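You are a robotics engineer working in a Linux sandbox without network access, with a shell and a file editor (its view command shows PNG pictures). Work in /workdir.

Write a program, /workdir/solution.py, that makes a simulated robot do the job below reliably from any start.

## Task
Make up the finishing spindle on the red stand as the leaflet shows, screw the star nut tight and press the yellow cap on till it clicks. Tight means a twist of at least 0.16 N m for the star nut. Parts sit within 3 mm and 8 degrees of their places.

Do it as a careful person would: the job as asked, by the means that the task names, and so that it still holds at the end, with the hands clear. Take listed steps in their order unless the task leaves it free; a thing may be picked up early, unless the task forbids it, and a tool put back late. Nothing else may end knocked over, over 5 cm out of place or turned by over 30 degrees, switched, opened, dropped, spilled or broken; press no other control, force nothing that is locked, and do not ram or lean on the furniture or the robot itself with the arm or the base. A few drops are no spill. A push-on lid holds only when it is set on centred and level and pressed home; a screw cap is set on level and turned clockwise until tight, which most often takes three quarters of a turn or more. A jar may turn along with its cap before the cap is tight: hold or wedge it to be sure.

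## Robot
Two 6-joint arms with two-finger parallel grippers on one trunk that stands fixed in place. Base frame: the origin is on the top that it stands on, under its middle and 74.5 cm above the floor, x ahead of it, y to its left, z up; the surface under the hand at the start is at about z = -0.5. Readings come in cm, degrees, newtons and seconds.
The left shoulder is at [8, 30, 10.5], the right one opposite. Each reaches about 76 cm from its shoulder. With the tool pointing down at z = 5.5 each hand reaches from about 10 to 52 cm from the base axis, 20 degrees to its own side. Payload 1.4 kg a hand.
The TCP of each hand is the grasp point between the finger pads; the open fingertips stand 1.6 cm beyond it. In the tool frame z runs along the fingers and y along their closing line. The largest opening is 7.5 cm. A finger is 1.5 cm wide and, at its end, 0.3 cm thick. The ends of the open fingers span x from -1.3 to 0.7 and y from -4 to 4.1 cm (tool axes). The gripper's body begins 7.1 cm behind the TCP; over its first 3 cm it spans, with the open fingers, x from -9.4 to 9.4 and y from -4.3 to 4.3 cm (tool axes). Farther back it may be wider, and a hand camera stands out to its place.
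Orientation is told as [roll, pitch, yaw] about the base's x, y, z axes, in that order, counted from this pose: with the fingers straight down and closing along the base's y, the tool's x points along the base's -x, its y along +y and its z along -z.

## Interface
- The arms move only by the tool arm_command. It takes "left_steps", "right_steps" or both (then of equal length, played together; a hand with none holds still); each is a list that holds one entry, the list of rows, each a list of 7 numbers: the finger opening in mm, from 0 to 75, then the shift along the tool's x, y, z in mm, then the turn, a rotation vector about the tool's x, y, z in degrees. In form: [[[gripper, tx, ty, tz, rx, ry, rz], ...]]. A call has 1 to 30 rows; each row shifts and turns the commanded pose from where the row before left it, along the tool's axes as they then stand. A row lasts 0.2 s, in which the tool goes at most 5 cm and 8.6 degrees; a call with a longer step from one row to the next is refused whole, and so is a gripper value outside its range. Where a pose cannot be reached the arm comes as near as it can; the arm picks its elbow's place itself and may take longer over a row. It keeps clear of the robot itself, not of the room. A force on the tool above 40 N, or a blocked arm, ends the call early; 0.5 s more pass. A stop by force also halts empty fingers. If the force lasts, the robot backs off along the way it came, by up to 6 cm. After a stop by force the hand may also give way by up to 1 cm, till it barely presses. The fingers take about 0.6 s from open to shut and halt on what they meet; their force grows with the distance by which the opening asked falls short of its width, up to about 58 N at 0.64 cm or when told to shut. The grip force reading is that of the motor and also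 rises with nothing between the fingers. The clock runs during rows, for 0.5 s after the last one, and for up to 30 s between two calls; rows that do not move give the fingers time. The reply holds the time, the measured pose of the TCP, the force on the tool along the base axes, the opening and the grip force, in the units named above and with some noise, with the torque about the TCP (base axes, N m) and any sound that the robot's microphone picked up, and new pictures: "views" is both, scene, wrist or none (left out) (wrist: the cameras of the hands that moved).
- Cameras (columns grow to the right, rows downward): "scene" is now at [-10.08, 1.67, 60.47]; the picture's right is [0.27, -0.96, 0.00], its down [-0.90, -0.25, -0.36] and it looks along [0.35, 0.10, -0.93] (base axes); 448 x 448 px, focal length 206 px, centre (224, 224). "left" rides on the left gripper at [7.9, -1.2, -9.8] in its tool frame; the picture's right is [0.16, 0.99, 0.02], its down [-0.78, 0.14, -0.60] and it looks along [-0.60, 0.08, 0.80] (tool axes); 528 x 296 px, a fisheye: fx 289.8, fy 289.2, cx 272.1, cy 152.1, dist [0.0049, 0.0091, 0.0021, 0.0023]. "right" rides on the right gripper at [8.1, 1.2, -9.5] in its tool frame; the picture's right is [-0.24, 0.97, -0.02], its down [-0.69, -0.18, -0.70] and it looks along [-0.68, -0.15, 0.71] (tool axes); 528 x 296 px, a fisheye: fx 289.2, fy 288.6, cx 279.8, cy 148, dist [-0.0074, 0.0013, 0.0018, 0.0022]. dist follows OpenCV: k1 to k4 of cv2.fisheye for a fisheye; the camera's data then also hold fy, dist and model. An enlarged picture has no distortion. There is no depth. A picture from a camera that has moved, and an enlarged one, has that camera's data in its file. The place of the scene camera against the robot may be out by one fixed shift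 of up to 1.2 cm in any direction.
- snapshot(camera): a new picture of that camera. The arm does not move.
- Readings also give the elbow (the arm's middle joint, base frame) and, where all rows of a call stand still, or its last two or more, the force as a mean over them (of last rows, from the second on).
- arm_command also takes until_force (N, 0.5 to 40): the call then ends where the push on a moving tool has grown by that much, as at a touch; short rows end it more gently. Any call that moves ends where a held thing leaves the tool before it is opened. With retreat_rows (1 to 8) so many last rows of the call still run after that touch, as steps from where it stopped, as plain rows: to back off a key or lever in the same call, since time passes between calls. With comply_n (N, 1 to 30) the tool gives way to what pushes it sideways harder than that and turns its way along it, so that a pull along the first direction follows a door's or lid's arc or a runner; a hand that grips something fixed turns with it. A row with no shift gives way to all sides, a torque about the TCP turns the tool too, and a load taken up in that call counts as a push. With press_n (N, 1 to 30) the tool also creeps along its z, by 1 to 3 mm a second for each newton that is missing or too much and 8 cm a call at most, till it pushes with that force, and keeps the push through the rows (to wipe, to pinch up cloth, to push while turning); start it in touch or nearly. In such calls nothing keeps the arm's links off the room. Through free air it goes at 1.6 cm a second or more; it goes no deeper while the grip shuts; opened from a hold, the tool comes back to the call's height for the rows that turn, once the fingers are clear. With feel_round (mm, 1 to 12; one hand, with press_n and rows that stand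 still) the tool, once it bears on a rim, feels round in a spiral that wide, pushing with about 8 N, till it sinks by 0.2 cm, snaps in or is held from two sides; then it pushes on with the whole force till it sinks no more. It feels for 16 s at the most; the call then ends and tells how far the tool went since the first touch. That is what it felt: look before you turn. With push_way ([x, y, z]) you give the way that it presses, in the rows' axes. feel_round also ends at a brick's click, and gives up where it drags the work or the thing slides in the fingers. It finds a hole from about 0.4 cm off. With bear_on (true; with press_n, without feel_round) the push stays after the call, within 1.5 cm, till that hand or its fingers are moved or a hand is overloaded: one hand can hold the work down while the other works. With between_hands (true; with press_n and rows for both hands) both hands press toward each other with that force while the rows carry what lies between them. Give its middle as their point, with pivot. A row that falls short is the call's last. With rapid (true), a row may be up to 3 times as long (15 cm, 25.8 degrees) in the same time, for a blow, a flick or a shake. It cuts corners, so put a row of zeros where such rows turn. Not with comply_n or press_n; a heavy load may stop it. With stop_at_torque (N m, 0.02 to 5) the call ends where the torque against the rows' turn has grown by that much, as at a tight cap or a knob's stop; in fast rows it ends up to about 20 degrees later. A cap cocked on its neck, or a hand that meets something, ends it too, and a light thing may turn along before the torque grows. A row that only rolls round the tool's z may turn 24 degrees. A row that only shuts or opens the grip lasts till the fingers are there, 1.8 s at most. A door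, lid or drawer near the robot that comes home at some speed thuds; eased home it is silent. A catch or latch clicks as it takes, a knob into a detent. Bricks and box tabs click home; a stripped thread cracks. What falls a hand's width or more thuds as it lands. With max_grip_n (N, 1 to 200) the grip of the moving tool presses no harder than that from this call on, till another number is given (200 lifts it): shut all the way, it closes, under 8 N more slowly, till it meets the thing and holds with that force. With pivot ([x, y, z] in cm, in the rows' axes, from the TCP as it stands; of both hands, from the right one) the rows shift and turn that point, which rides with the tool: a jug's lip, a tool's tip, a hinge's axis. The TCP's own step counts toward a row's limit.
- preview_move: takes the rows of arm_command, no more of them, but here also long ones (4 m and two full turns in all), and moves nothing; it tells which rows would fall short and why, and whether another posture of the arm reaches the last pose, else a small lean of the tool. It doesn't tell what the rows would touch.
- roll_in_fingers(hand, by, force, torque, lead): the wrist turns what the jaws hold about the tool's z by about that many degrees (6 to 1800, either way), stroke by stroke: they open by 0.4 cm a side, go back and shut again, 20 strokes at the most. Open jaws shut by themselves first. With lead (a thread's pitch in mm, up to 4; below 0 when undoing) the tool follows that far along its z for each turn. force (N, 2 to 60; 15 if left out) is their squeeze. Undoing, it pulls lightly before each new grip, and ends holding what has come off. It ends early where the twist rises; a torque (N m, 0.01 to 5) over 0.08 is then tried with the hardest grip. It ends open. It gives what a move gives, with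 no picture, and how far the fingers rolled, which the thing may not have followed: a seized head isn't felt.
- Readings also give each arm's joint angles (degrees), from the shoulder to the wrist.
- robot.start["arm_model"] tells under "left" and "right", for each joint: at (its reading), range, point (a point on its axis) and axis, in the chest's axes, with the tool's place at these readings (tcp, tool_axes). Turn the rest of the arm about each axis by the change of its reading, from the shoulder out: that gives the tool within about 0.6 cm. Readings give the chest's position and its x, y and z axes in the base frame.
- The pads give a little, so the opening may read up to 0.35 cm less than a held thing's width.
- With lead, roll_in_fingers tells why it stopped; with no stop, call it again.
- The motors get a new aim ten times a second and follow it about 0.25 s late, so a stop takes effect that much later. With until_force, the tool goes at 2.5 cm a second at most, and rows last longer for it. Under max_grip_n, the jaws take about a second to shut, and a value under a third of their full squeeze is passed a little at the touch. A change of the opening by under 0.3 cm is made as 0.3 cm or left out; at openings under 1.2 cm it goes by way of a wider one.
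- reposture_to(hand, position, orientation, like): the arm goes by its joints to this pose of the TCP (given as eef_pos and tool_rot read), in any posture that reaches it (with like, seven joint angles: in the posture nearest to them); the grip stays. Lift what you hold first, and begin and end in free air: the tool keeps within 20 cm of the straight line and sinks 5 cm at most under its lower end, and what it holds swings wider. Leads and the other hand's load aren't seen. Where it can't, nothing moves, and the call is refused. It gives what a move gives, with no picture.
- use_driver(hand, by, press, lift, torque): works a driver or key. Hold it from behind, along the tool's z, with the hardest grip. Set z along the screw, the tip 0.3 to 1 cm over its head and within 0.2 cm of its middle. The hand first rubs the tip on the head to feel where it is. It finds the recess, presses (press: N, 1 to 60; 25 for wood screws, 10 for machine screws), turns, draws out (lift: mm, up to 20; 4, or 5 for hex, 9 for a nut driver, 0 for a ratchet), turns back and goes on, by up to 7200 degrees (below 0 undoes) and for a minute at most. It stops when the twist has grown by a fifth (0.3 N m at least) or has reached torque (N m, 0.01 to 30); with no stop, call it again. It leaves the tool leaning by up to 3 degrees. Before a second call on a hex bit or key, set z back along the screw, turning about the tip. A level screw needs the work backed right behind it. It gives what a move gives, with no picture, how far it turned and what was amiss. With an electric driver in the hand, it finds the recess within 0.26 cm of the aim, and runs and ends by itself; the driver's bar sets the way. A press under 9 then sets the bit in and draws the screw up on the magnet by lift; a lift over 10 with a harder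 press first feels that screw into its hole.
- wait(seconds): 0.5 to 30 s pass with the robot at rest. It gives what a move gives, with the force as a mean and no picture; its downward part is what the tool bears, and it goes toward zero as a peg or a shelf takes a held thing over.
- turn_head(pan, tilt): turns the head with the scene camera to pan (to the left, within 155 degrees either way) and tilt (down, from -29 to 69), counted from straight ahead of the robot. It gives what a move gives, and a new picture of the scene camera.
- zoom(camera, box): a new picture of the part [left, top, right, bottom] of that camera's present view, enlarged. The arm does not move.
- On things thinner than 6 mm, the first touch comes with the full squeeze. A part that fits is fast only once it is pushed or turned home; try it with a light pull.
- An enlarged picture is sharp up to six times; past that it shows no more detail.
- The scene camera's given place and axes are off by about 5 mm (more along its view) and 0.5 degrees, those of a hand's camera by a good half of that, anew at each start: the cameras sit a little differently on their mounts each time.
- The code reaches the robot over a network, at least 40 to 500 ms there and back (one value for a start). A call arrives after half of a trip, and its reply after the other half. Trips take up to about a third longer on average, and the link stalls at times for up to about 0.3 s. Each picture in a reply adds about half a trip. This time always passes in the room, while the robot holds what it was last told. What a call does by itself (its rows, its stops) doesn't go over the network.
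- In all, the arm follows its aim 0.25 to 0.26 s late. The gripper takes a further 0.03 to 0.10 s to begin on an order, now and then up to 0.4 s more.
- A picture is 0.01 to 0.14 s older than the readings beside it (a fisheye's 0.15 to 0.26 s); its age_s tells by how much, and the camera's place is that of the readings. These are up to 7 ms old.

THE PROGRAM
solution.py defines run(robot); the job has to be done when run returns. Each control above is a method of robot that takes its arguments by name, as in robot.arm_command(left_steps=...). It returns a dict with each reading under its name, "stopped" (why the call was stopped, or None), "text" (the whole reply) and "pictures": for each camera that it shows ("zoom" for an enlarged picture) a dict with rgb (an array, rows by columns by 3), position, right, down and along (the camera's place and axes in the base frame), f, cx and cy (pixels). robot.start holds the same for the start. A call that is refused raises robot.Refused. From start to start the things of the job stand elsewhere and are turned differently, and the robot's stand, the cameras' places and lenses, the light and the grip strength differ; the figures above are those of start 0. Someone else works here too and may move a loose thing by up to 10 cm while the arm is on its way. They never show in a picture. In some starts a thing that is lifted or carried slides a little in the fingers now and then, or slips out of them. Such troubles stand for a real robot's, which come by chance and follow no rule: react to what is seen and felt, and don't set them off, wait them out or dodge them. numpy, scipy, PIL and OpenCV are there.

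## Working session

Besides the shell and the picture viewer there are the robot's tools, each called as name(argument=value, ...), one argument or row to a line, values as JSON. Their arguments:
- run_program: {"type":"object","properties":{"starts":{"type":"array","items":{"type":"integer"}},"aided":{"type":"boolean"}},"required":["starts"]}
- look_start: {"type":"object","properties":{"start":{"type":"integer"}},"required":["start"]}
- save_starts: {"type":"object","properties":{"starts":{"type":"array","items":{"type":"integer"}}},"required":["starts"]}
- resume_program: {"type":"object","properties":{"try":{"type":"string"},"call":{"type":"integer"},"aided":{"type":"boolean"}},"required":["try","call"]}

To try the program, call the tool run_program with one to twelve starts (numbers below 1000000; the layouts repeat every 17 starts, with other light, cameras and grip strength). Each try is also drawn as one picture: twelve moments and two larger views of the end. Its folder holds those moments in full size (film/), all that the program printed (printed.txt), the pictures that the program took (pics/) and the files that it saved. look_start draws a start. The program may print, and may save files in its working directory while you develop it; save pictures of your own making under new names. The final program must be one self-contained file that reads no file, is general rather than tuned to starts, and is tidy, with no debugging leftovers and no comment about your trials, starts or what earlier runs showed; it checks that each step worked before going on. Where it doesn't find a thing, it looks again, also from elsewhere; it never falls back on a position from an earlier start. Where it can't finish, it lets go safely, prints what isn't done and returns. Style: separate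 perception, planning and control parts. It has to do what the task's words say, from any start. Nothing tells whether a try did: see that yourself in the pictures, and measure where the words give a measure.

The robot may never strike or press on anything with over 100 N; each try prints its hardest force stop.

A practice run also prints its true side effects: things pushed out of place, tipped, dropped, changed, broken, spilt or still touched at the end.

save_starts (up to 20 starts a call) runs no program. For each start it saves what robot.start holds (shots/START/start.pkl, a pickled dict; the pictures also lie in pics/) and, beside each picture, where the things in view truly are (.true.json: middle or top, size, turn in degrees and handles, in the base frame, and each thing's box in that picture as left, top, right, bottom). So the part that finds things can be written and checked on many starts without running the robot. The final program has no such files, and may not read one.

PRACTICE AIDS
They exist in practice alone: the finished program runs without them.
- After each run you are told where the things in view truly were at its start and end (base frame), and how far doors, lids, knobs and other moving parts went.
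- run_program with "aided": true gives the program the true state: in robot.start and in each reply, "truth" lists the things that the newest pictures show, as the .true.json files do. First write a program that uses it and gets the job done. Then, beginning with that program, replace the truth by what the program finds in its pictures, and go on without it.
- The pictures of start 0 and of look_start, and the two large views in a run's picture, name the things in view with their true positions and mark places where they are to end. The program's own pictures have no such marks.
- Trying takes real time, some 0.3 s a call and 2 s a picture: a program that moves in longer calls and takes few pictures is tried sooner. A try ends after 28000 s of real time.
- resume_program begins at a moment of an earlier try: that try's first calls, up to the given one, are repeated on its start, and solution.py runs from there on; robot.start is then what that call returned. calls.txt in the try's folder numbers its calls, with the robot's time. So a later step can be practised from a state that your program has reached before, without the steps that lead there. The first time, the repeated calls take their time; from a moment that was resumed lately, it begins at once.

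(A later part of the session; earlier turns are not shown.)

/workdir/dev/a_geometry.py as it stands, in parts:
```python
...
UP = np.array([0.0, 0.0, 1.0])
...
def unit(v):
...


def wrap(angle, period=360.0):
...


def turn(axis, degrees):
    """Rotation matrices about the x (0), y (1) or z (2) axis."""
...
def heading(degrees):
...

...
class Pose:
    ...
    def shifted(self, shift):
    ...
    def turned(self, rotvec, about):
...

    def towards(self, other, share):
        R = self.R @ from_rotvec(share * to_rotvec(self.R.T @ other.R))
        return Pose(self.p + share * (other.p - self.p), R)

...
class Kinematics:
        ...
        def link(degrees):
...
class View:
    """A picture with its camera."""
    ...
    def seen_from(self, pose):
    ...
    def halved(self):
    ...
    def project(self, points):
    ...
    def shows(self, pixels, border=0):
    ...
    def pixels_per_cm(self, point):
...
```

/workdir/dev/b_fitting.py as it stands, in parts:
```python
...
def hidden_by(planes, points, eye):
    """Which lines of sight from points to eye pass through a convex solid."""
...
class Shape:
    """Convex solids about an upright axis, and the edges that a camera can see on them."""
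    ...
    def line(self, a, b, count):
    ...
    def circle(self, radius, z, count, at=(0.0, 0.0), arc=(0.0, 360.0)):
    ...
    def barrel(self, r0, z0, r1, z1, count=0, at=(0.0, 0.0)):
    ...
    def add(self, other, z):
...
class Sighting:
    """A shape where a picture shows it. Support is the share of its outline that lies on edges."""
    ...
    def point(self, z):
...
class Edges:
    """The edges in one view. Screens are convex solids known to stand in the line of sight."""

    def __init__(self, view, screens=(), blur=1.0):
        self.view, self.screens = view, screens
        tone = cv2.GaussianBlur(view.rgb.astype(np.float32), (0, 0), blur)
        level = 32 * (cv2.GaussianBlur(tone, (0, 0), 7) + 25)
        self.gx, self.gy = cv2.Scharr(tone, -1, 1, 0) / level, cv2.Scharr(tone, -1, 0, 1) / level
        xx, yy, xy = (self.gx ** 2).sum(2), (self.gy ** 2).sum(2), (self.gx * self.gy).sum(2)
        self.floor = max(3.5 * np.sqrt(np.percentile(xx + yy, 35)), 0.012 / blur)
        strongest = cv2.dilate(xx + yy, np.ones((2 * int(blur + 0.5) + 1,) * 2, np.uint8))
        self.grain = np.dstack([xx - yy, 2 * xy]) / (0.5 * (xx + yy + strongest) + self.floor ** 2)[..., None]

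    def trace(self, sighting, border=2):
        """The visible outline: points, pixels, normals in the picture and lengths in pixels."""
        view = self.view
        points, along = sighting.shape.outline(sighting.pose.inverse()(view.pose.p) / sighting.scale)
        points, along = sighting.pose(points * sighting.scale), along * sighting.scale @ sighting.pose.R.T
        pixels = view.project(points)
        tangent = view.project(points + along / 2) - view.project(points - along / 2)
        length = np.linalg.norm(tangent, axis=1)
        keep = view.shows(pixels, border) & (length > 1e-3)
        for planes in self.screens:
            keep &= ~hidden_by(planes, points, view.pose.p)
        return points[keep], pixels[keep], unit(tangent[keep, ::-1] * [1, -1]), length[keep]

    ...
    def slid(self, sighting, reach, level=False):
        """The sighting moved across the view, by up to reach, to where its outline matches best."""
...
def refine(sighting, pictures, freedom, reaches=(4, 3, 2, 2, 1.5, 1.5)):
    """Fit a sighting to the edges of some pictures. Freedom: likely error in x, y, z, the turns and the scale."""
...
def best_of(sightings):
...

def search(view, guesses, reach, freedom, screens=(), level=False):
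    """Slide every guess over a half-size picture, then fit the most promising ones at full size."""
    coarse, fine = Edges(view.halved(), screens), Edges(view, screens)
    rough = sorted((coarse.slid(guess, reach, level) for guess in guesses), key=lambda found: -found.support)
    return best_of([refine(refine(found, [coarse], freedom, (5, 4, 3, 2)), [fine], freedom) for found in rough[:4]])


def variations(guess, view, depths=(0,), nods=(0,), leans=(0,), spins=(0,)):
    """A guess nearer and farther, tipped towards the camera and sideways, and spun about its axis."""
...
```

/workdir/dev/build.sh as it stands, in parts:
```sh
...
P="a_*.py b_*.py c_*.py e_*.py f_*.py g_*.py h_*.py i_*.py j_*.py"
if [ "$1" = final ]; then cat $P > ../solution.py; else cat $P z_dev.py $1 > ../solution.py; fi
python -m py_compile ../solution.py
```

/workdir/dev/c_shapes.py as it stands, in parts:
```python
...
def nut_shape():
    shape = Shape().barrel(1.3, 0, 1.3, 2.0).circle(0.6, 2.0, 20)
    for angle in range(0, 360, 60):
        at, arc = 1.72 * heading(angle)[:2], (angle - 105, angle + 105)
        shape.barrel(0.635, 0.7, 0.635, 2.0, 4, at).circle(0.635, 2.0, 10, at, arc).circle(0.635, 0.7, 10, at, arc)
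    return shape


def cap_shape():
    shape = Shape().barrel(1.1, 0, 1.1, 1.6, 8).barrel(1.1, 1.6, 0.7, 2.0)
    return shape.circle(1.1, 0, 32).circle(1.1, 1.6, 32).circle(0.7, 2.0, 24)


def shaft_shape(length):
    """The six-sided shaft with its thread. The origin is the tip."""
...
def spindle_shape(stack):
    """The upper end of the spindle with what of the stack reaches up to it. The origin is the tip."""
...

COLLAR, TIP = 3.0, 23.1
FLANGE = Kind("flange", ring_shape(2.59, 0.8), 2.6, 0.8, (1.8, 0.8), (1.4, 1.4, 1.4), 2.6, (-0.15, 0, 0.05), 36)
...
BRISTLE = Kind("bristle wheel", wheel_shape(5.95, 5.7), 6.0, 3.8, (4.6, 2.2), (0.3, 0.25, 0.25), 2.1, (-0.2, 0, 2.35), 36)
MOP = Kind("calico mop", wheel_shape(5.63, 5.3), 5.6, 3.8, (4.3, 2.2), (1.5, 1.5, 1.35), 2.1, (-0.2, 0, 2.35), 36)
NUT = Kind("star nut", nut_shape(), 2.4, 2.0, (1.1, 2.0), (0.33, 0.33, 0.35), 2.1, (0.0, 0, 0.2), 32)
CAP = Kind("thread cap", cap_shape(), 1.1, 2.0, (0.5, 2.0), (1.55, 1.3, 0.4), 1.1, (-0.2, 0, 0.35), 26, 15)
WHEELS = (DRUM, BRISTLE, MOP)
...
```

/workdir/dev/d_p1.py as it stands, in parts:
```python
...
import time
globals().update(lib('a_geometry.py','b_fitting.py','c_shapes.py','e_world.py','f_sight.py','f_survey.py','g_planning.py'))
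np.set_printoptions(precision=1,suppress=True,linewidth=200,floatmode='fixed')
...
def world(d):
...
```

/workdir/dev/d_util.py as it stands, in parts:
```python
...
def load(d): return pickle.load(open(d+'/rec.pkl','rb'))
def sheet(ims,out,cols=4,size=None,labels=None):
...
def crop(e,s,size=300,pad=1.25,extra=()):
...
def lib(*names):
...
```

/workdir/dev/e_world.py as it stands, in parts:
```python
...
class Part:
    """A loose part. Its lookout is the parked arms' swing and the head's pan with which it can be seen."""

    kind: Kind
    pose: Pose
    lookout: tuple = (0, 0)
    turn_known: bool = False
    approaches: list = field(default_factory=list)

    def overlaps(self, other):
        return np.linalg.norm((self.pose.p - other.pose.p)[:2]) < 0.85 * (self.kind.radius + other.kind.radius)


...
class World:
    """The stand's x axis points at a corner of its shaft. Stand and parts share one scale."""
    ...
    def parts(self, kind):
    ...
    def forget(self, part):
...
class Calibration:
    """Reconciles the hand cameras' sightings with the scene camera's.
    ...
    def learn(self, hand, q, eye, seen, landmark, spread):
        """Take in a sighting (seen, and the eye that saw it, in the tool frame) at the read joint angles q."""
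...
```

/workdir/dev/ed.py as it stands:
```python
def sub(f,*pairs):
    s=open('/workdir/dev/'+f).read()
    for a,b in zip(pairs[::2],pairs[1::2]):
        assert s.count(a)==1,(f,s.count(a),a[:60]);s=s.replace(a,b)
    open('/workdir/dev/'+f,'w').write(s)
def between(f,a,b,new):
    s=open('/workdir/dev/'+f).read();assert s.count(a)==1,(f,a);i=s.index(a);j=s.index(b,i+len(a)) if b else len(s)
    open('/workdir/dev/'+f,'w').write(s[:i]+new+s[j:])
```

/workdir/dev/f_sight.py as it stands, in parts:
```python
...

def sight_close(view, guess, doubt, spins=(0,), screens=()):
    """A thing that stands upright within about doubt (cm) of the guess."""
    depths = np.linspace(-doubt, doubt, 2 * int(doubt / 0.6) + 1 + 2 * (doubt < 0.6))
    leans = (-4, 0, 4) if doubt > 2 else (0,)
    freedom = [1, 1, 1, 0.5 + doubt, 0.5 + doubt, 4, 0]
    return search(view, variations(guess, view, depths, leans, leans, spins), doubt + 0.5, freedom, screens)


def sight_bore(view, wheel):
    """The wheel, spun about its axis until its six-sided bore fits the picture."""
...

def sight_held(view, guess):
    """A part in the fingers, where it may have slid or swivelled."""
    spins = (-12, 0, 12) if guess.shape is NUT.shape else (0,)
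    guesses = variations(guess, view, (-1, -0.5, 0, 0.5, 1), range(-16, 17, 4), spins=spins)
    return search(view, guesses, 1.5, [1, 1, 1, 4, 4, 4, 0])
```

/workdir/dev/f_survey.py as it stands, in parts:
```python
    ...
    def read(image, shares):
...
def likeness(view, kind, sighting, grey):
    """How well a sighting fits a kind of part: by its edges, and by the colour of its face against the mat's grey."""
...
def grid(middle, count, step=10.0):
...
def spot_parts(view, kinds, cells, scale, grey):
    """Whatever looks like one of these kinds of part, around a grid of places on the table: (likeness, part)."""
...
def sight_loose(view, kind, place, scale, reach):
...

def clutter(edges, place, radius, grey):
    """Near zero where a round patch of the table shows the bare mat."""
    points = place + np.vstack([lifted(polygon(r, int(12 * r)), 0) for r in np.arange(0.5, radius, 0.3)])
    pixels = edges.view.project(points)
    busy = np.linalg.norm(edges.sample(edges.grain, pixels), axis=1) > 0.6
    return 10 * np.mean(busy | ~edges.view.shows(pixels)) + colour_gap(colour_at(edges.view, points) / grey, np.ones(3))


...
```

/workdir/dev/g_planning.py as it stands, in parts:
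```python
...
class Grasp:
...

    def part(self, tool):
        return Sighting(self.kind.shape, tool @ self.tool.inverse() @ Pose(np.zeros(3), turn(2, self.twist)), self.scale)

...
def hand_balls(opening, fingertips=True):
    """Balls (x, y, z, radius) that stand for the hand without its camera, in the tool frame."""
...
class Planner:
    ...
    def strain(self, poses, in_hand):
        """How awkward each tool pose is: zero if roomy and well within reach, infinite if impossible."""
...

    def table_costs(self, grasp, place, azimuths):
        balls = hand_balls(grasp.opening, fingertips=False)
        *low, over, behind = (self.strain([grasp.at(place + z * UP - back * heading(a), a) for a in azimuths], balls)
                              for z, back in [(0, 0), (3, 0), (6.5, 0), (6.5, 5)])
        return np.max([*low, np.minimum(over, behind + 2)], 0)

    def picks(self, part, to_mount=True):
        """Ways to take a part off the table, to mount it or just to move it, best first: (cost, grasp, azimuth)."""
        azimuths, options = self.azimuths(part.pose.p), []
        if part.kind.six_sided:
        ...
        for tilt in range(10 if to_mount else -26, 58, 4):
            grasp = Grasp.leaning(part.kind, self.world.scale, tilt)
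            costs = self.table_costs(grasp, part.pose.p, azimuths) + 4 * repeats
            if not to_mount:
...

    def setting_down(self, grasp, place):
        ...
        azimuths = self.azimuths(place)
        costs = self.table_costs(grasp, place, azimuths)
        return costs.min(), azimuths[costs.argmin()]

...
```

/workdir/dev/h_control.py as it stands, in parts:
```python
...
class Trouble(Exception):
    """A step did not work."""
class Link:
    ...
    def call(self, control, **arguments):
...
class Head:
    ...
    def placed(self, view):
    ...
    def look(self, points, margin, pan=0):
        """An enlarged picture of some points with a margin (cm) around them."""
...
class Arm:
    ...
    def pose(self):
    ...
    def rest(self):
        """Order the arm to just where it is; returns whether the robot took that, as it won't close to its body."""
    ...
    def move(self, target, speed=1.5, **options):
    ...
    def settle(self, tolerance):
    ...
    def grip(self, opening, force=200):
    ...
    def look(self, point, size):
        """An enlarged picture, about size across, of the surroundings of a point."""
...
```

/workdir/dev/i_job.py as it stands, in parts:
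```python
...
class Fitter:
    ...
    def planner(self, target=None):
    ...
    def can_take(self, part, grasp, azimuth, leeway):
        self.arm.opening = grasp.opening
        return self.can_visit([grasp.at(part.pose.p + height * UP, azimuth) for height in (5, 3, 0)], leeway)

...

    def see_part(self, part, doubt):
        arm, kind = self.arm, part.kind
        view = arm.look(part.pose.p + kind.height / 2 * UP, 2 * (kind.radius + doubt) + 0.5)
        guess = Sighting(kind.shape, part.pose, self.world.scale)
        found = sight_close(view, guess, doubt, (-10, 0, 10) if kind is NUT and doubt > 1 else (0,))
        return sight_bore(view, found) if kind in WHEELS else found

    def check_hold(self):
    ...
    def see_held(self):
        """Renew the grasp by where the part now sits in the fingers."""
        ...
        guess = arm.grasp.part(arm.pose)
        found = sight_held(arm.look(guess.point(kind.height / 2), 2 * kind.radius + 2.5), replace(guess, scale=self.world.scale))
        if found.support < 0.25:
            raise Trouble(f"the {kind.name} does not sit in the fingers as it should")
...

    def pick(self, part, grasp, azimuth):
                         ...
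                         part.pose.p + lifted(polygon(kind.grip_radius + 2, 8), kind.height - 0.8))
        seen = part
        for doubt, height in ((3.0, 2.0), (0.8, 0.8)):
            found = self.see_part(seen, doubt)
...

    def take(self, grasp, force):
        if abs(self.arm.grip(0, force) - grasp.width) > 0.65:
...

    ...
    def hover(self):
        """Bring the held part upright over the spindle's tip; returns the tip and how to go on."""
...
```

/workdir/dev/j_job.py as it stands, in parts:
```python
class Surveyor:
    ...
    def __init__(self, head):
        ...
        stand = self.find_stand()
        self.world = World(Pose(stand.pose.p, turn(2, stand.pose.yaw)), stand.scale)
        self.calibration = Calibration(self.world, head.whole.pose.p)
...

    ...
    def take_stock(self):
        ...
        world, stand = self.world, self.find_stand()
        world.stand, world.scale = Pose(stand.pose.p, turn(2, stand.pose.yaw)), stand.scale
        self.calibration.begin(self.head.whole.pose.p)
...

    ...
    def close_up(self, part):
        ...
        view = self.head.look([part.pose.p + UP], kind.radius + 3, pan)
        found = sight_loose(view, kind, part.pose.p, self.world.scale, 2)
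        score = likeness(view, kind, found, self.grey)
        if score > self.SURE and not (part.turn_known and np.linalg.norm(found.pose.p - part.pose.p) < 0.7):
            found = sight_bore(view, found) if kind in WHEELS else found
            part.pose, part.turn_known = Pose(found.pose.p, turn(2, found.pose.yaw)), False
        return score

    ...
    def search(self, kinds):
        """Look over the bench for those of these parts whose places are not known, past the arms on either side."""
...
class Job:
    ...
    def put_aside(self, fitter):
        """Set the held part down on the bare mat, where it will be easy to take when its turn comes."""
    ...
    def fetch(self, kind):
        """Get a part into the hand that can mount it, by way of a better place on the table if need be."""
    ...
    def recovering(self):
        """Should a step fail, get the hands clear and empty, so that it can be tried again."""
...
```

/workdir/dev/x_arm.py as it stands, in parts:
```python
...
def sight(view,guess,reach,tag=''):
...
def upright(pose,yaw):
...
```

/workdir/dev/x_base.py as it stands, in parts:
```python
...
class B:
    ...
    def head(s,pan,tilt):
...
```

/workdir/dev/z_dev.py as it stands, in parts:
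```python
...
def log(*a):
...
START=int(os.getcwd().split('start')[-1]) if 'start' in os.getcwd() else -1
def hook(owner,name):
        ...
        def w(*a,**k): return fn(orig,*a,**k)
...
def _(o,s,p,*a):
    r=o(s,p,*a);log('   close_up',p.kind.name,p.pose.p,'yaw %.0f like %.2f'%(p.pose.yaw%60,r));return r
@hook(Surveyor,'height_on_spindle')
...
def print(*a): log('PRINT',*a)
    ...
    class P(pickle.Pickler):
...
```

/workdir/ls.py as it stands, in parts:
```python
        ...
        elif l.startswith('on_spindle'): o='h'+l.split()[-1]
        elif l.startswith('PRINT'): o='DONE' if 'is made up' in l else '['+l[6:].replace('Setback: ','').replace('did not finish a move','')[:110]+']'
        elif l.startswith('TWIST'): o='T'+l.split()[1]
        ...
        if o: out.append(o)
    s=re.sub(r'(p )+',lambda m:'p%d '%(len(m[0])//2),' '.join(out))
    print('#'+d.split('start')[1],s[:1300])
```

View /workdir/pics/m.png

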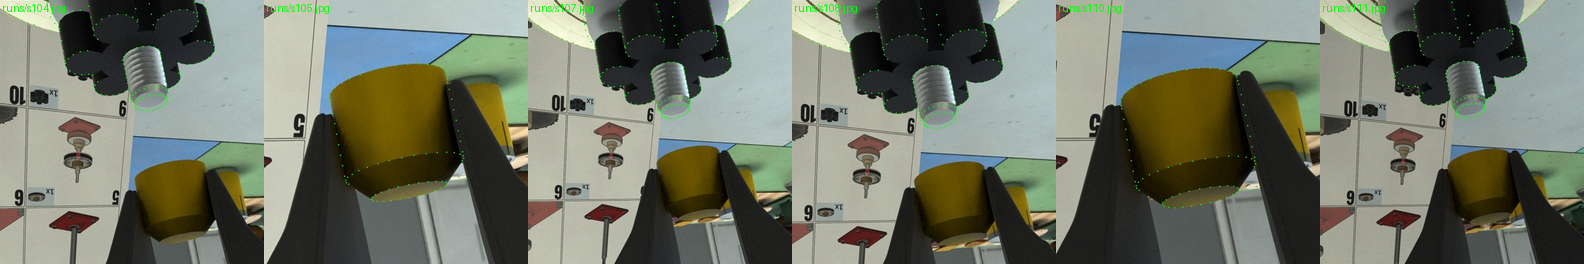

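```bash
cd /workdir && cat > bias.py <<'E'
import re,sys,numpy as np
np.set_printoptions(precision=2,suppress=True,floatmode='fixed',sign=' ')
for name in ('thread','star'):
  B=[]
  for d in sys.argv[1:]:
    S=[s for s in open(d+'/log.txt').read().split('\n===== ') if s.startswith(name)]
    if not S: continue
    L=[l for l in S[0].split('on spindle')[-2 if 'does not go over' in S[0] and 0 else 0].split('\n') if not l.startswith(('    cal','    <'))]
    if 'does not go over' in S[0]: L=[l for l in S[0].split('on spindle')[1].split('\n') if not l.startswith(('    cal','    <'))]
    i=[i for i,l in enumerate(L) if ' settle ' in l]
    if len(i)<2: continue
    i=i[-1];P=lambda l:[np.array(x.split(),float) for x in re.findall(r'\[(.*?)\]',l)[:2]]
    az=np.radians(float(re.search(r'yaw (\S+)',[l for l in L[:i] if 'sight' in l][-1])[1]))
    j=[j for j in range(i,len(L)) if 'sight' in L[j]][0]
    p,m=P(L[i]);e=P(L[j-1])[0]-(p-m);R=np.array([[np.cos(az),np.sin(az),0],[-np.sin(az),np.cos(az),0],[0,0,1]])
    b=R@e;h=L[i].split()[0];B.append((h,b));print(name[:3],d.split('start')[1],h,b,(j-i)//2,end=' | ' if len(B)%3 else '\n')
  print()
  for h in 'lr':
    x=np.array([b for g,b in B if g==h]);print(h,len(x),x.mean(0),x.std(0))
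E
python bias.py runs/033_* runs/035_* runs/037_*
```

```text
thr 0 l [ 0.00 -0.04 -1.65] 1 | thr 1 l [ 0.09 -0.02 -1.96] 3 | thr 13 l [ 0.02 -0.03 -1.77] 5
thr 16 r [ 0.08  0.01 -2.18] 3 | thr 2 r [-0.01  0.02 -1.94] 1 | thr 106 r [-0.02 -0.04 -1.97] 1
thr 108 r [ 0.09 -0.05 -2.25] 3 | thr 109 l [ 0.01  0.01 -1.73] 3 | thr 110 r [ 0.13 -0.03 -2.17] 3
thr 111 l [ 0.01 -0.01 -1.74] 3 | thr 113 r [-0.04  0.00 -2.14] 1 | thr 114 l [ 0.18 -0.02 -2.14] 3
thr 115 r [ 0.21  0.09 -2.13] 1 | thr 106 r [ 0.07 -0.04 -2.18] 1 | thr 112 l [ 0.11  0.02 -2.17] 1
thr 115 r [ 0.21 -0.02 -2.12] 1 | thr 117 l [ 0.09  0.10 -2.22] 4 | thr 203 r [ 0.13 -0.06 -2.20] 4
thr 204 l [ 0.15  0.06 -2.12] 4 | thr 205 l [ 0.08 -0.01 -2.08] 5 | thr 207 l [-0.04 -0.03 -1.95] 1
thr 209 r [ 0.09  0.08 -2.23] 2 | thr 211 l [-0.01  0.00 -1.79] 2 | thr 216 l [ 0.06  0.00 -2.08] 2

l 13 [ 0.06  0.00 -1.95] [ 0.06  0.04  0.19]
r 11 [ 0.09 -0.00 -2.14] [ 0.08  0.05  0.09]
sta 0 l [-0.12 -0.09 -2.92] 1 | sta 1 l [-0.01  0.05 -1.95] 4 | sta 13 r [-0.04  0.08 -2.79] 1
sta 16 r [-0.19  0.05 -2.73] 1 | sta 2 r [-0.04 -0.00 -2.93] 1 | sta 106 r [-0.19 -0.04 -2.64] 3
sta 108 r [-0.01 -0.04 -2.78] 1 | sta 109 r [-0.09  0.08 -3.05] 2 | sta 110 l [-0.09  0.04 -2.70] 1
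sta 111 l [-0.08  0.02 -3.06] 1 | sta 113 r [-0.29  0.04 -2.83] 2 | sta 114 r [-0.06 -0.10 -2.87] 2
sta 115 r [-0.00  0.04 -2.70] 1 | sta 106 r [-0.04 -0.03 -2.75] 1 | sta 112 l [-0.04  0.06 -2.83] 1
sta 115 r [-0.08  0.00 -2.79] 1 | sta 203 r [-0.08  0.03 -2.98] 1 | sta 204 l [-0.04 -0.03 -2.81] 1
sta 205 l [ 0.03 -0.02 -1.93] 4 | sta 207 r [ 0.00  0.02 -2.76] 1 | sta 209 r [-0.02  0.06 -2.69] 1
sta 211 r [-0.04 -0.02 -2.23] 1 | sta 216 r [-0.16 -0.04 -1.88] 3 | 
l 7 [-0.05  0.01 -2.60] [ 0.05  0.05  0.43]
r 16 [-0.08  0.01 -2.71] [ 0.08  0.05  0.28]
```

```bash
cd /workdir && ls runs/037_start115/pics | sed -n 1,6p; cat runs/037_start115/pics/$(ls runs/037_start115/pics | grep zoom.json | tail -3 | head -1) | tr -d ' \n' | cut -c1-500; echo; ls runs/037_start115/pics | grep "^6[0-9]*_zoom.png" | head -12 | tr '\n' ' '; grep -n "^65[24] " runs/037_start115/calls.txt; grep -c "zoom" runs/037_start115/calls.txt; ls runs/037_start115/pics/*zoom.png | wc -l
```

```text
000_left.json
000_left.png
000_right.json
000_right.png
000_scene.json
000_scene.png
{"position":[-8.83,-0.01,61.27],"right":[-0.0017,-1.0,0.0],"down":[-0.8824,0.0015,-0.4704],"along":[0.4704,-0.0008,-0.8824],"f":1042.2,"cx":-109.0,"cy":387.5,"age_s":0.026}

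669_zoom.png 686_zoom.png 687_zoom.png 694_zoom.png 696_zoom.png 652:652 1233.5 s zoom
654:654 1235.7 s zoom
138
138
```

```bash
cd /workdir/dev && cat > d_sights.py <<'E'
from d_p1 import *
import json
def sights(d,by):
    calls=[int(l.split()[0]) for l in open(d+'/calls.txt') if 'zoom' in l]
    pics=dict(zip(calls,sorted(glob.glob(d+'/pics/*_zoom.png'),key=lambda f:int(f.split('/')[-1].split('_')[0]))))
    marks=[];k=-1
    for l in open(d+'/log.txt'):
        if l.startswith('====='): k+=1
        if l.startswith('    sight'): marks.append((int(l.split()[1]),k))
    step=dict(marks)
    for r in pickle.load(open(d+'/sights.pkl','rb')):
        if by in r['by'] and r['call'] in pics:
            def view(r=r):
                f=pics[r['call']];j=json.load(open(f[:-3]+'json'));j['rgb']=np.array(Image.open(f).convert('RGB'))
                return View(j).seen_from(Pose(*r['cam']))
            yield step[r['n']],r,view
E
cat > d_n1.py <<'E'
from d_sights import *
np.set_printoptions(precision=2,sign=' ')
def shape(off):
    sh,z=shaft_shape(12),COLLAR-TIP
    for kind in K[:8]:
        if z>-11: sh.add(kind.shape,z+off)
        z+=kind.height
    return sh
offs=(-.05,0,.05,.1,.15,.2,.25);SH=[shape(o) for o in offs]
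for d in sorted(glob.glob('../runs/037_*')):
    for k,r,view in list(x for x in sights(d,'see_spindle') if x[0]==8)[-1:]:
        v=view();E=[Edges(v)];p0=Pose(*r['found']);along=unit((p0.p-v.pose.p)*[1,1,0]);o=[]
        for off,sh in zip(offs,SH):
            f=refine(Sighting(sh,p0.shifted(-off*UP),r['scale']),E,[1,1,1,1,1,4,0]);o.append((f.support,(f.pose.p-p0.p)@along))
        print(d[-3:],'%.3f'%r['scale'],*np.array(o).T)
E
python d_n1.py
```

```text
106 0.973 [ 0.55  0.55  0.57  0.65  0.61  0.57  0.56] [-0.00 -0.00 -0.00  0.02 -0.02 -0.00 -0.00]
112 0.954 [ 0.53  0.53  0.54  0.57  0.55  0.54  0.54] [-0.00 -0.00 -0.00  0.00 -0.01 -0.01 -0.01]
115 0.978 [ 0.49  0.51  0.53  0.63  0.53  0.50  0.51] [-0.04 -0.03 -0.01 -0.00 -0.07 -0.04 -0.04]
117 0.989 [ 0.45  0.45  0.46  0.49  0.47  0.46  0.46] [-0.01 -0.00 -0.00  0.00 -0.01 -0.01 -0.01]
203 0.925 [ 0.55  0.56  0.57  0.62  0.58  0.56  0.56] [-0.00 -0.00  0.00  0.01 -0.01 -0.00 -0.00]
204 0.941 [ 0.58  0.59  0.61  0.66  0.63  0.60  0.59] [-0.01 -0.01 -0.01 -0.00 -0.02 -0.01 -0.01]
205 0.973 [ 0.47  0.48  0.49  0.53  0.53  0.49  0.47] [-0.00 -0.00 -0.00  0.01 -0.02 -0.01 -0.01]
207 0.943 [ 0.56  0.57  0.60  0.61  0.58  0.56  0.58] [-0.01 -0.01  0.02 -0.02 -0.00  0.00  0.01]
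209 0.925 [ 0.55  0.56  0.58  0.63  0.59  0.56  0.56] [-0.00 -0.00  0.01  0.00 -0.02 -0.01 -0.00]
211 0.960 [ 0.46  0.47  0.47  0.53  0.51  0.47  0.47] [-0.01 -0.00 -0.01  0.01 -0.03 -0.01 -0.01]
216 0.926 [ 0.50  0.51  0.52  0.59  0.57  0.50  0.50] [-0.01 -0.00  0.01  0.01 -0.03 -0.01 -0.00]
```

```bash
cd /workdir/dev && cat > /tmp/e4.py <<'E'
import sys;sys.path.insert(0,'/workdir/dev')
from ed import *
sub('c_shapes.py','COLLAR, TIP = 3.0, 23.1','COLLAR, TIP = 3.0, 23.0','1.72 * heading(angle)','1.73 * heading(angle)',
'shape.barrel(0.635, 0.7, 0.635, 2.0, 4, at).circle(0.635, 2.0, 10, at, arc).circle(0.635, 0.7, 10, at, arc)','shape.barrel(0.64, 0.7, 0.64, 2.0, 4, at).circle(0.64, 2.0, 10, at, arc).circle(0.64, 0.7, 10, at, arc)',
'''Shape().barrel(1.1, 0, 1.1, 1.6, 8).barrel(1.1, 1.6, 0.7, 2.0)
    return shape.circle(1.1, 0, 32).circle(1.1, 1.6, 32)''','''Shape().barrel(1.095, 0, 1.095, 1.6, 8).barrel(1.095, 1.6, 0.7, 2.0)
    return shape.circle(1.095, 0, 32).circle(1.095, 1.6, 32)''')
E
python /tmp/e4.py; cat > d_n2.py <<'E'
from d_sights import *
np.set_printoptions(precision=2,sign=' ')
for d in sorted(glob.glob('../runs/037_*')):
  o=[]
  for by,step,sh in [('see_spindle',8,spindle_shape(K[:8])),('see_held',8,CAP.shape),('see_spindle',7,spindle_shape(K[:7])),('see_held',7,NUT.shape)]:
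    for k,r,view in list(x for x in sights(d,by) if x[0]==step and 'hover' in x[1]['by'])[-1:]:
        v=view();E=[Edges(v)];p0=Pose(*r['found']);along=unit((p0.p-v.pose.p)*[1,1,0])
        f=refine(Sighting(sh,p0.shifted(-.1*UP*(step==8 and by=='see_spindle')),r['scale']),E,[1,1,1,1,1,4,0],(6,4,3,2,2,1.5));o.append((r['sup'],f.support,(f.pose.p-p0.p)@along))
  print(d[-3:],*np.array(o))
E
python d_n2.py
```

```text
106 [ 0.55  0.67  0.08] [ 0.60  0.53  0.04]
110
112 [ 0.53  0.56  0.03] [ 0.62  0.58 -0.13]
115 [ 0.51  0.63  0.05] [ 0.59  0.66 -0.07]
117 [ 0.45  0.47  0.03] [ 0.49  0.50 -0.10]
203 [ 0.56  0.60  0.04] [ 0.63  0.58 -0.10]
204 [ 0.58  0.64  0.04] [ 0.68  0.68 -0.12]
205 [ 0.48  0.52  0.06] [ 0.44  0.49  0.05]
207 [ 0.57  0.62 -0.00] [ 0.57  0.54 -0.13]
209 [ 0.56  0.63  0.06] [ 0.61  0.57 -0.01]
211 [ 0.47  0.53  0.05] [ 0.65  0.52 -0.08]
216 [ 0.51  0.63  0.05] [ 0.54  0.48 -0.12]
```

```bash
cd /workdir/dev && cat > d_n1.py <<'E'
from d_sights import *
np.set_printoptions(precision=2,sign=' ')
def shape(off,n,nut=0):
    sh,z=shaft_shape(12),COLLAR-TIP
    for kind in K[:n]:
        if z>-11: sh.add(kind.shape,z+(nut if kind is NUT else off))
        z+=kind.height
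    return sh
for n,SH in [(7,[shape(o,7) for o in (-.15,-.1,-.05,0,.05,.1)]),(8,[shape(o,8) for o in (-.1,-.05,0,.05)]),(6,[shape(o,6) for o in (-.15,-.1,-.05,0,.05,.1)])]:
  A=[]
  for d in sorted(glob.glob('../runs/037_*')):
    for k,r,view in list(x for x in sights(d,'see_spindle') if x[0]==n)[-1:]:
        v=view();E=[Edges(v)];p0=Pose(*r['found']);along=unit((p0.p-v.pose.p)*[1,1,0]);o=[]
        for sh in SH:
            f=best_of([refine(Sighting(sh,p0.shifted(dz*UP),r['scale']),E,[1,1,1,1,1,4,0]) for dz in (-.1,-.05,0)]);o.append((f.support,(f.pose.p-p0.p)@along))
        A.append(np.array(o).T)
  print(n,*np.mean(A,0),np.std(A,0)[1])
E
python d_n1.py
```

```text
7 [ 0.55  0.58  0.59  0.57  0.54  0.52] [ 0.05  0.00 -0.05 -0.04 -0.03 -0.04] [ 0.03  0.01  0.03  0.06  0.03  0.03]
8 [ 0.62  0.63  0.60  0.55] [ 0.09  0.06  0.05  0.05] [ 0.03  0.02  0.03  0.04]
6 [ 0.53  0.58  0.60  0.61  0.57  0.49] [ 0.01  0.00 -0.02 -0.05 -0.03  0.02] [ 0.04  0.01  0.05  0.07  0.07  0.08]
```

```bash
cd /workdir/dev && sed -i 's/COLLAR, TIP = 3.0, 23.0$/COLLAR, TIP = 3.0, 23.03/' c_shapes.py
cat > d_job.py <<'E'
from d_util import *
import json,os,sys,time
globals().update(lib(*[os.path.basename(f) for p in 'abcefghij' for f in sorted(glob.glob('/workdir/dev/%s_*.py'%p))]))
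np.set_printoptions(precision=2,suppress=True,linewidth=200)
def undump(name):
    class U(pickle.Unpickler):
        def persistent_load(s,k): return None if k=='@link' else globals()[k]
    return U(open(name,'rb')).load()
def last(d): return undump(max(glob.glob(d+'/ck*.pkl'),key=lambda f:int(f.split('ck')[-1][:-4])))
def zooms(d):
    calls=[int(l.split()[0]) for l in open(d+'/calls.txt') if 'zoom' in l]
    for c,f in zip(calls,sorted(glob.glob(d+'/pics/*_zoom.png'),key=lambda f:int(f.split('/')[-1].split('_')[0]))):
        j=json.load(open(f[:-3]+'json'));j['rgb']=np.array(Image.open(f).convert('RGB'));yield c,View(j)
E
cat > d_t1.py <<'E'
from d_job import *
ims=[]
for d,c0,kind,at in [('../runs/037_start110',320,MOP,(9.2,14.5)),('../runs/035_start105',247,BRISTLE,(24,21))]:
    j=last(d);w=j.world;s=j.surveyor;n=0;at=np.array([*at,w.table])
    for c,v in zooms(d):
        if c>c0 and v.pose.p[2]>55 and n<4 and v.shows(v.project(at),40):
            v=s.head.placed(v);n+=1
            sp=spot_parts(v,[kind],grid(at+[3,3,0],3),w.scale,s.grey);sc,p=max(sp,key=itemgetter(0))
            E=Edges(v);t=time.time();g=Sighting(kind.shape,p.pose,w.scale)
            f=refine(g,[E],[1,1,1,8,8,6,.003],(6,5,4,3,2,1.5));l1=likeness(v,kind,f,s.grey)
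            f=search(v,variations(g,v,(-1,),range(-20,21,10),range(-20,21,10)),2,[1,1,1,8,8,6,.003])
            print(d[-3:],c,'ppc %.1f'%v.pixels_per_cm(at),'%.2f'%sc,p.pose.p,'%.2f'%l1,'->%.2f'%likeness(v,kind,f,s.grey),f.pose.p,f.pose.axis,'%.1fs'%(time.time()-t));ims.append(crop(E,f,250,1.6))
sheet(ims,'m.png',4)
E
python d_t1.py
```

```text
110 331 ppc 8.0 0.45 [ 8.75 14.75  0.15] 0.68 ->0.68 [ 9.16 14.77  1.34] [-0.22 -0.07  0.97] 0.1s
110 341 ppc 7.1 0.43 [ 7.81 14.65  0.16] 0.48 ->0.69 [ 8.46 14.62  1.25] [-0.23 -0.04  0.97] 0.1s
110 352 ppc 7.9 0.46 [ 8.67 14.83  0.15] 0.68 ->0.67 [ 9.16 14.76  1.37] [-0.22 -0.07  0.97] 0.1s
110 362 ppc 7.1 0.40 [ 7.76 14.66  0.15] 0.47 ->0.69 [ 8.43 14.6   1.39] [-0.23 -0.04  0.97] 0.1s
105 249 ppc 16.1 0.22 [27.4  12.59 -0.07] 0.13 ->0.01 [29.9  13.52 -3.28] [0.06 0.01 1.  ] 0.1s
105 264 ppc 7.1 0.52 [16.12 16.35 -0.07] 0.70 ->0.70 [15.78 15.61  1.55] [-0.11  0.11  0.99] 0.1s
105 265 ppc 9.4 -0.07 [22.94 25.95 -0.08] -0.04 ->-0.04 [21.99 25.37  0.52] [0.25 0.13 0.96] 0.1s
105 274 ppc 6.8 0.50 [16.76 16.05 -0.06] 0.70 ->0.70 [16.33 15.51  1.53] [-0.12  0.11  0.99] 0.1s
```

View /workdir/pics/m.png

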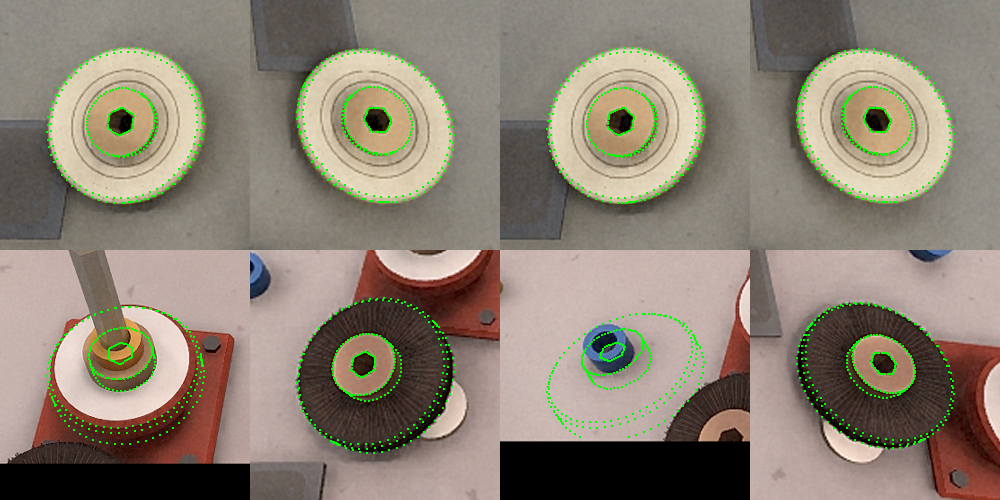

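```bash
cd /workdir/dev && cat > /tmp/e5.py <<'E'
import sys;sys.path.insert(0,'/workdir/dev')
from ed import *
sub('a_geometry.py','''    def towards(self''','''    def upright(self):
        return Pose(self.p, turn(2, self.yaw))

    def towards(self''')
sub('b_fitting.py','''def search(view, guesses, reach, freedom, screens=(), level=False):
    """Slide every guess over a half-size picture, then fit the most promising ones at full size."""
    coarse, fine = Edges(view.halved(), screens), Edges(view, screens)
    rough = sorted((coarse.slid(guess, reach, level) for guess in guesses), key=lambda found: -found.support)
''','''def search(view, guesses, reach, freedom, level=False, doubt=lambda found: 0):
    """Slide every guess over a half-size picture, then fit the most promising ones at full size."""
    coarse, fine = Edges(view.halved()), Edges(view)
    rough = sorted((coarse.slid(guess, reach, level) for guess in guesses), key=lambda found: doubt(found) - found.support)
''','''    """The edges in one view. Screens are convex solids known to stand in the line of sight."""

    def __init__(self, view, screens=(), blur=1.0):
        self.view, self.screens = view, screens
''','''    """The edges in one view."""

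    def __init__(self, view, blur=1.0):
        self.view = view
''','''        for planes in self.screens:
            keep &= ~hidden_by(planes, points, view.pose.p)
''','')
sub('f_sight.py','doubt, spins=(0,), screens=()):','doubt, spins=(0,)):','doubt + 0.5, freedom, screens)','doubt + 0.5, freedom)','A thing that stands upright within','A thing that stands within')
between('f_sight.py','def sight_held(',None,'''def sight_held(view, guess, closing_line):
    """A part in the fingers, where it may have slid or swivelled, though not along their closing line."""
    spins = (-12, 0, 12) if guess.shape is NUT.shape else (0,)
    freedom = [1, 1, 1, 4, 4, 4, 0]
    unmoved = search(view, variations(guess, view, (-0.4, 0, 0.4), (-4, 0, 4), spins=spins), 0.4, freedom)
    moved = search(view, variations(guess, view, (-1, -0.5, 0, 0.5, 1), range(-16, 17, 4), spins=spins), 1.5, freedom,
                   doubt=lambda found: abs((found.pose.p - guess.pose.p) @ closing_line) > 0.5)
    return moved if moved.support > unmoved.support + 0.03 else unmoved
''')
sub('f_survey.py','''def clutter(''','''def sight_propped(view, upright):
    """The sighting of a part as leaning or lying on something, if that fits clearly better; else None."""
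    leans = range(-24, 25, 12)
    found = search(view, variations(upright, view, (-1, -3), leans, leans), 2, [1, 1, 1, 8, 8, 6, 0.003])
    return found if found.support > upright.support + 0.06 and found.pose.p[2] > upright.pose.p[2] + 0.35 else None


def clutter(''')
sub('e_world.py','''    turn_known: bool = False
''','''    turn_known: bool = False
    propped: bool = False
''','''        return np.linalg.norm((self.pose.p - other.pose.p)[:2]) < 0.85 * (self.kind.radius + other.kind.radius)
''','''        """Whether the other part rules this one out. Only a wheel is taken to lie on other things."""
        least = 4 * (other.kind in WHEELS) if self.kind in WHEELS else 0.85 * (self.kind.radius + other.kind.radius)
        return np.linalg.norm((self.pose.p - other.pose.p)[:2]) < least
''')
sub('g_planning.py','''    def part(self, tool):''','''    def on(self, pose, azimuth):
        """The tool's pose for a part that need not be upright."""
        return self.at(pose.p, azimuth).turned(np.degrees(np.cross(UP, pose.axis)), pose.p)

    def part(self, tool):''','''    def table_costs(self, grasp, place, azimuths):
        balls = hand_balls(grasp.opening, fingertips=False)
        *low, over, behind = (self.strain([grasp.at(place + z * UP - back * heading(a), a) for a in azimuths], balls)
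''','''    def table_costs(self, grasp, pose, azimuths):
        balls, tools = hand_balls(grasp.opening, fingertips=False), [(grasp.on(pose, a), heading(a)) for a in azimuths]
        *low, over, behind = (self.strain([tool.shifted(z * UP - back * ahead) for tool, ahead in tools], balls)
''','self.table_costs(grasp, part.pose.p, azimuths)','self.table_costs(grasp, part.pose, azimuths)','self.table_costs(grasp, place, azimuths)','self.table_costs(grasp, Pose(place), azimuths)')
sub('i_job.py','[grasp.at(part.pose.p + height * UP, azimuth) for height in (5, 3, 0)]','[grasp.on(part.pose, azimuth).shifted(height * UP) for height in (5, 3, 0)]',
'''        found = sight_held(arm.look(guess.point(kind.height / 2), 2 * kind.radius + 2.5), replace(guess, scale=self.world.scale))
''','''        view = arm.look(guess.point(kind.height / 2), 2 * kind.radius + 2.5)
        found = sight_held(view, replace(guess, scale=self.world.scale), arm.pose.R[:, 1])
''','''    def see_part(self, part, doubt):
        arm, kind = self.arm, part.kind
        view = arm.look(part.pose.p + kind.height / 2 * UP, 2 * (kind.radius + doubt) + 0.5)
        guess = Sighting(kind.shape, part.pose, self.world.scale)
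        found = sight_close(view, guess, doubt, (-10, 0, 10) if kind is NUT and doubt > 1 else (0,))
        return sight_bore(view, found) if kind in WHEELS else found
''','''    def see_part(self, part, pose, doubt):
        """How a loose part, expected at about this pose, lies for this hand as it now stands."""
        arm, kind = self.arm, part.kind
        view = arm.look(pose.p + kind.height / 2 * UP, 2 * (kind.radius + doubt) + 0.5)
        spins = (-10, 0, 10) if kind is NUT and doubt > 1 else (0,)
        found = sight_close(view, Sighting(kind.shape, pose, self.world.scale), doubt, spins)
        if found.support < 0.4:
            self.world.forget(part)
            raise Trouble(f"the {kind.name} is not where it was seen")
        found = sight_bore(view, found) if kind in WHEELS else found
        return found.pose if part.propped else arm.learn(found, part.pose.p, Calibration.ON_TABLE).pose.upright()
''')
between('i_job.py','        seen = part\n','    def take(','''        pose = part.pose
        for doubt, height in ((3.0, 2.0), (0.8, 0.8)):
            pose = self.see_part(part, pose, doubt)
            if kind.six_sided:
                azimuth += wrap(pose.yaw - azimuth, 60)
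                part.pose, part.turn_known = Pose(part.pose.p, pose.R), True
                if self.planner(part).table_costs(grasp, part.pose, [azimuth])[0] == np.inf:
                    raise Trouble(f"the {kind.name} cannot be taken from this side")
            arm.move(grasp.on(pose, azimuth).shifted(height * UP))
        arm.settle(0.15)
        arm.move(grasp.on(pose, azimuth), 0.5, free=False)
        self.take(grasp, kind.force)
        self.world.forget(part)
        arm.move(grasp.on(pose, azimuth).shifted(3 * UP), 1.0)
        self.see_held()

''')
sub('j_job.py','''        found = sight_loose(view, kind, part.pose.p, self.world.scale, 2)
        score''','''        found = sight_loose(view, kind, np.append(part.pose.p[:2], self.world.table), self.world.scale, 2)
        propped = sight_propped(view, found)
        found = propped or found
        score''','''            part.pose, part.turn_known = Pose(found.pose.p, turn(2, found.pose.yaw)), False
''','''            part.pose, part.turn_known, part.propped = found.pose if propped else found.pose.upright(), False, bool(propped)
''','self.world = World(Pose(stand.pose.p, turn(2, stand.pose.yaw)), stand.scale)','self.world = World(stand.pose.upright(), stand.scale)',
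'world.stand, world.scale = Pose(stand.pose.p, turn(2, stand.pose.yaw)), stand.scale','world.stand, world.scale = stand.pose.upright(), stand.scale')
sub('z_dev.py',"like %.2f'%(p.pose.yaw%60,r))","like %.2f'%(p.pose.yaw%60,r),*(['PROPPED',p.pose.axis] if p.propped else []));p.propped and log('NOTE propped')")
E
python /tmp/e5.py; cat x5.py > x8.py; cat >> x8.py <<'E'
RNG=np.random.default_rng(START);DROP={'armed':False,'done':set()}
@hook(Fitter,'hover')
def _(o,s):
    k=len(s.world.stack);DROP['armed']=k not in DROP['done'];DROP['done'].add(k)
    return o(s)
@hook(Arm,'send')
def _(o,s,orders,**k):
    if DROP['armed'] and len(orders)>8:
        DROP['armed']=False;n=int(RNG.integers(3,min(len(orders)-3,26)));orders=np.clip(orders,s.kin.low,s.kin.high)
        rows=s.rows(orders)[:n+3]
        for r in rows[n:]: r[0]=10*s.grasp.opening
        s.link.call('arm_command',**{s.hand+'_steps':[rows]});s.rest();s.grip(0);s.link.call('wait',seconds=2)
        r=s.link.call('snapshot',camera='scene');nm=s.grasp.kind.name
        ts=[t for t in r['truth'] if nm in t['name'] and not any(np.linalg.norm(p.pose.p[:2]-t['centre'][:2])<1.5 for p in s.calibration.world.parts(s.grasp.kind))]
        log('NOTE DROP%s>'%s.pose.p.astype(int).tolist(),*['%s/%d'%(np.round(t['centre']).astype(int).tolist(),t['tilt']) for t in ts])
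        raise Trouble('drop')
    return o(s,orders,**k)
@hook(Job,'fit')
def _(o,s,k):
    if k is NUT:
        for kk in (NUT,CAP):
            DROP['done']=set()
            for i in range(2):
                with s.recovering(): f=s.fetch(kk);f.hover();s.put_aside(f)
        raise Trouble('end')
    return o(s,k)
Job.ATTEMPTS=4
E
./build.sh x8.py; sed -i "s/o='DONE' if 'is made up' in l else '\['+l\[6:\].replace('Setback: ','')/o='DONE' if 'is made up' in l else '[SLIP]' if 'left the tool' in l else '['+l[6:].replace('Setback: ','')/; s/s=re.sub(r'(p )+'/s=re.sub(r'(?<= )(p )+'/" ../ls.py; sed -i "s/^    print('#'/    s=re.sub(r'(hand ){2,}',lambda m:'hand%d '%(len(m[0])\/\/5),s).replace(' [drop.] hNone','').replace(', ',',')\n    print('#'/" ../ls.py; cd ..; python ls.py runs/037_start110
```

```text
#110 mvR19 set_down |fla141 L6 h0.51 |sco209 R5 h0.19 |sho277 R4 h0.2 |bri335 L4 h0.44 |lon400 R2 h0.36 |cal461 R2 [SLIP] hNone hand8 [the calico mop is nowhere to be seen.] hNone hand8 [the calico mop is nowhere to be seen.] hNone hand8 [the calico mop is nowhere to be seen.] hNone hand8 [the calico mop is nowhere to be seen.] hNone hand8 [the calico mop is nowhere to be seen.] hNone [The spindle is not made up: the calico mop could not be put on; still to be fitted: calico mop,flange,star n]
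```

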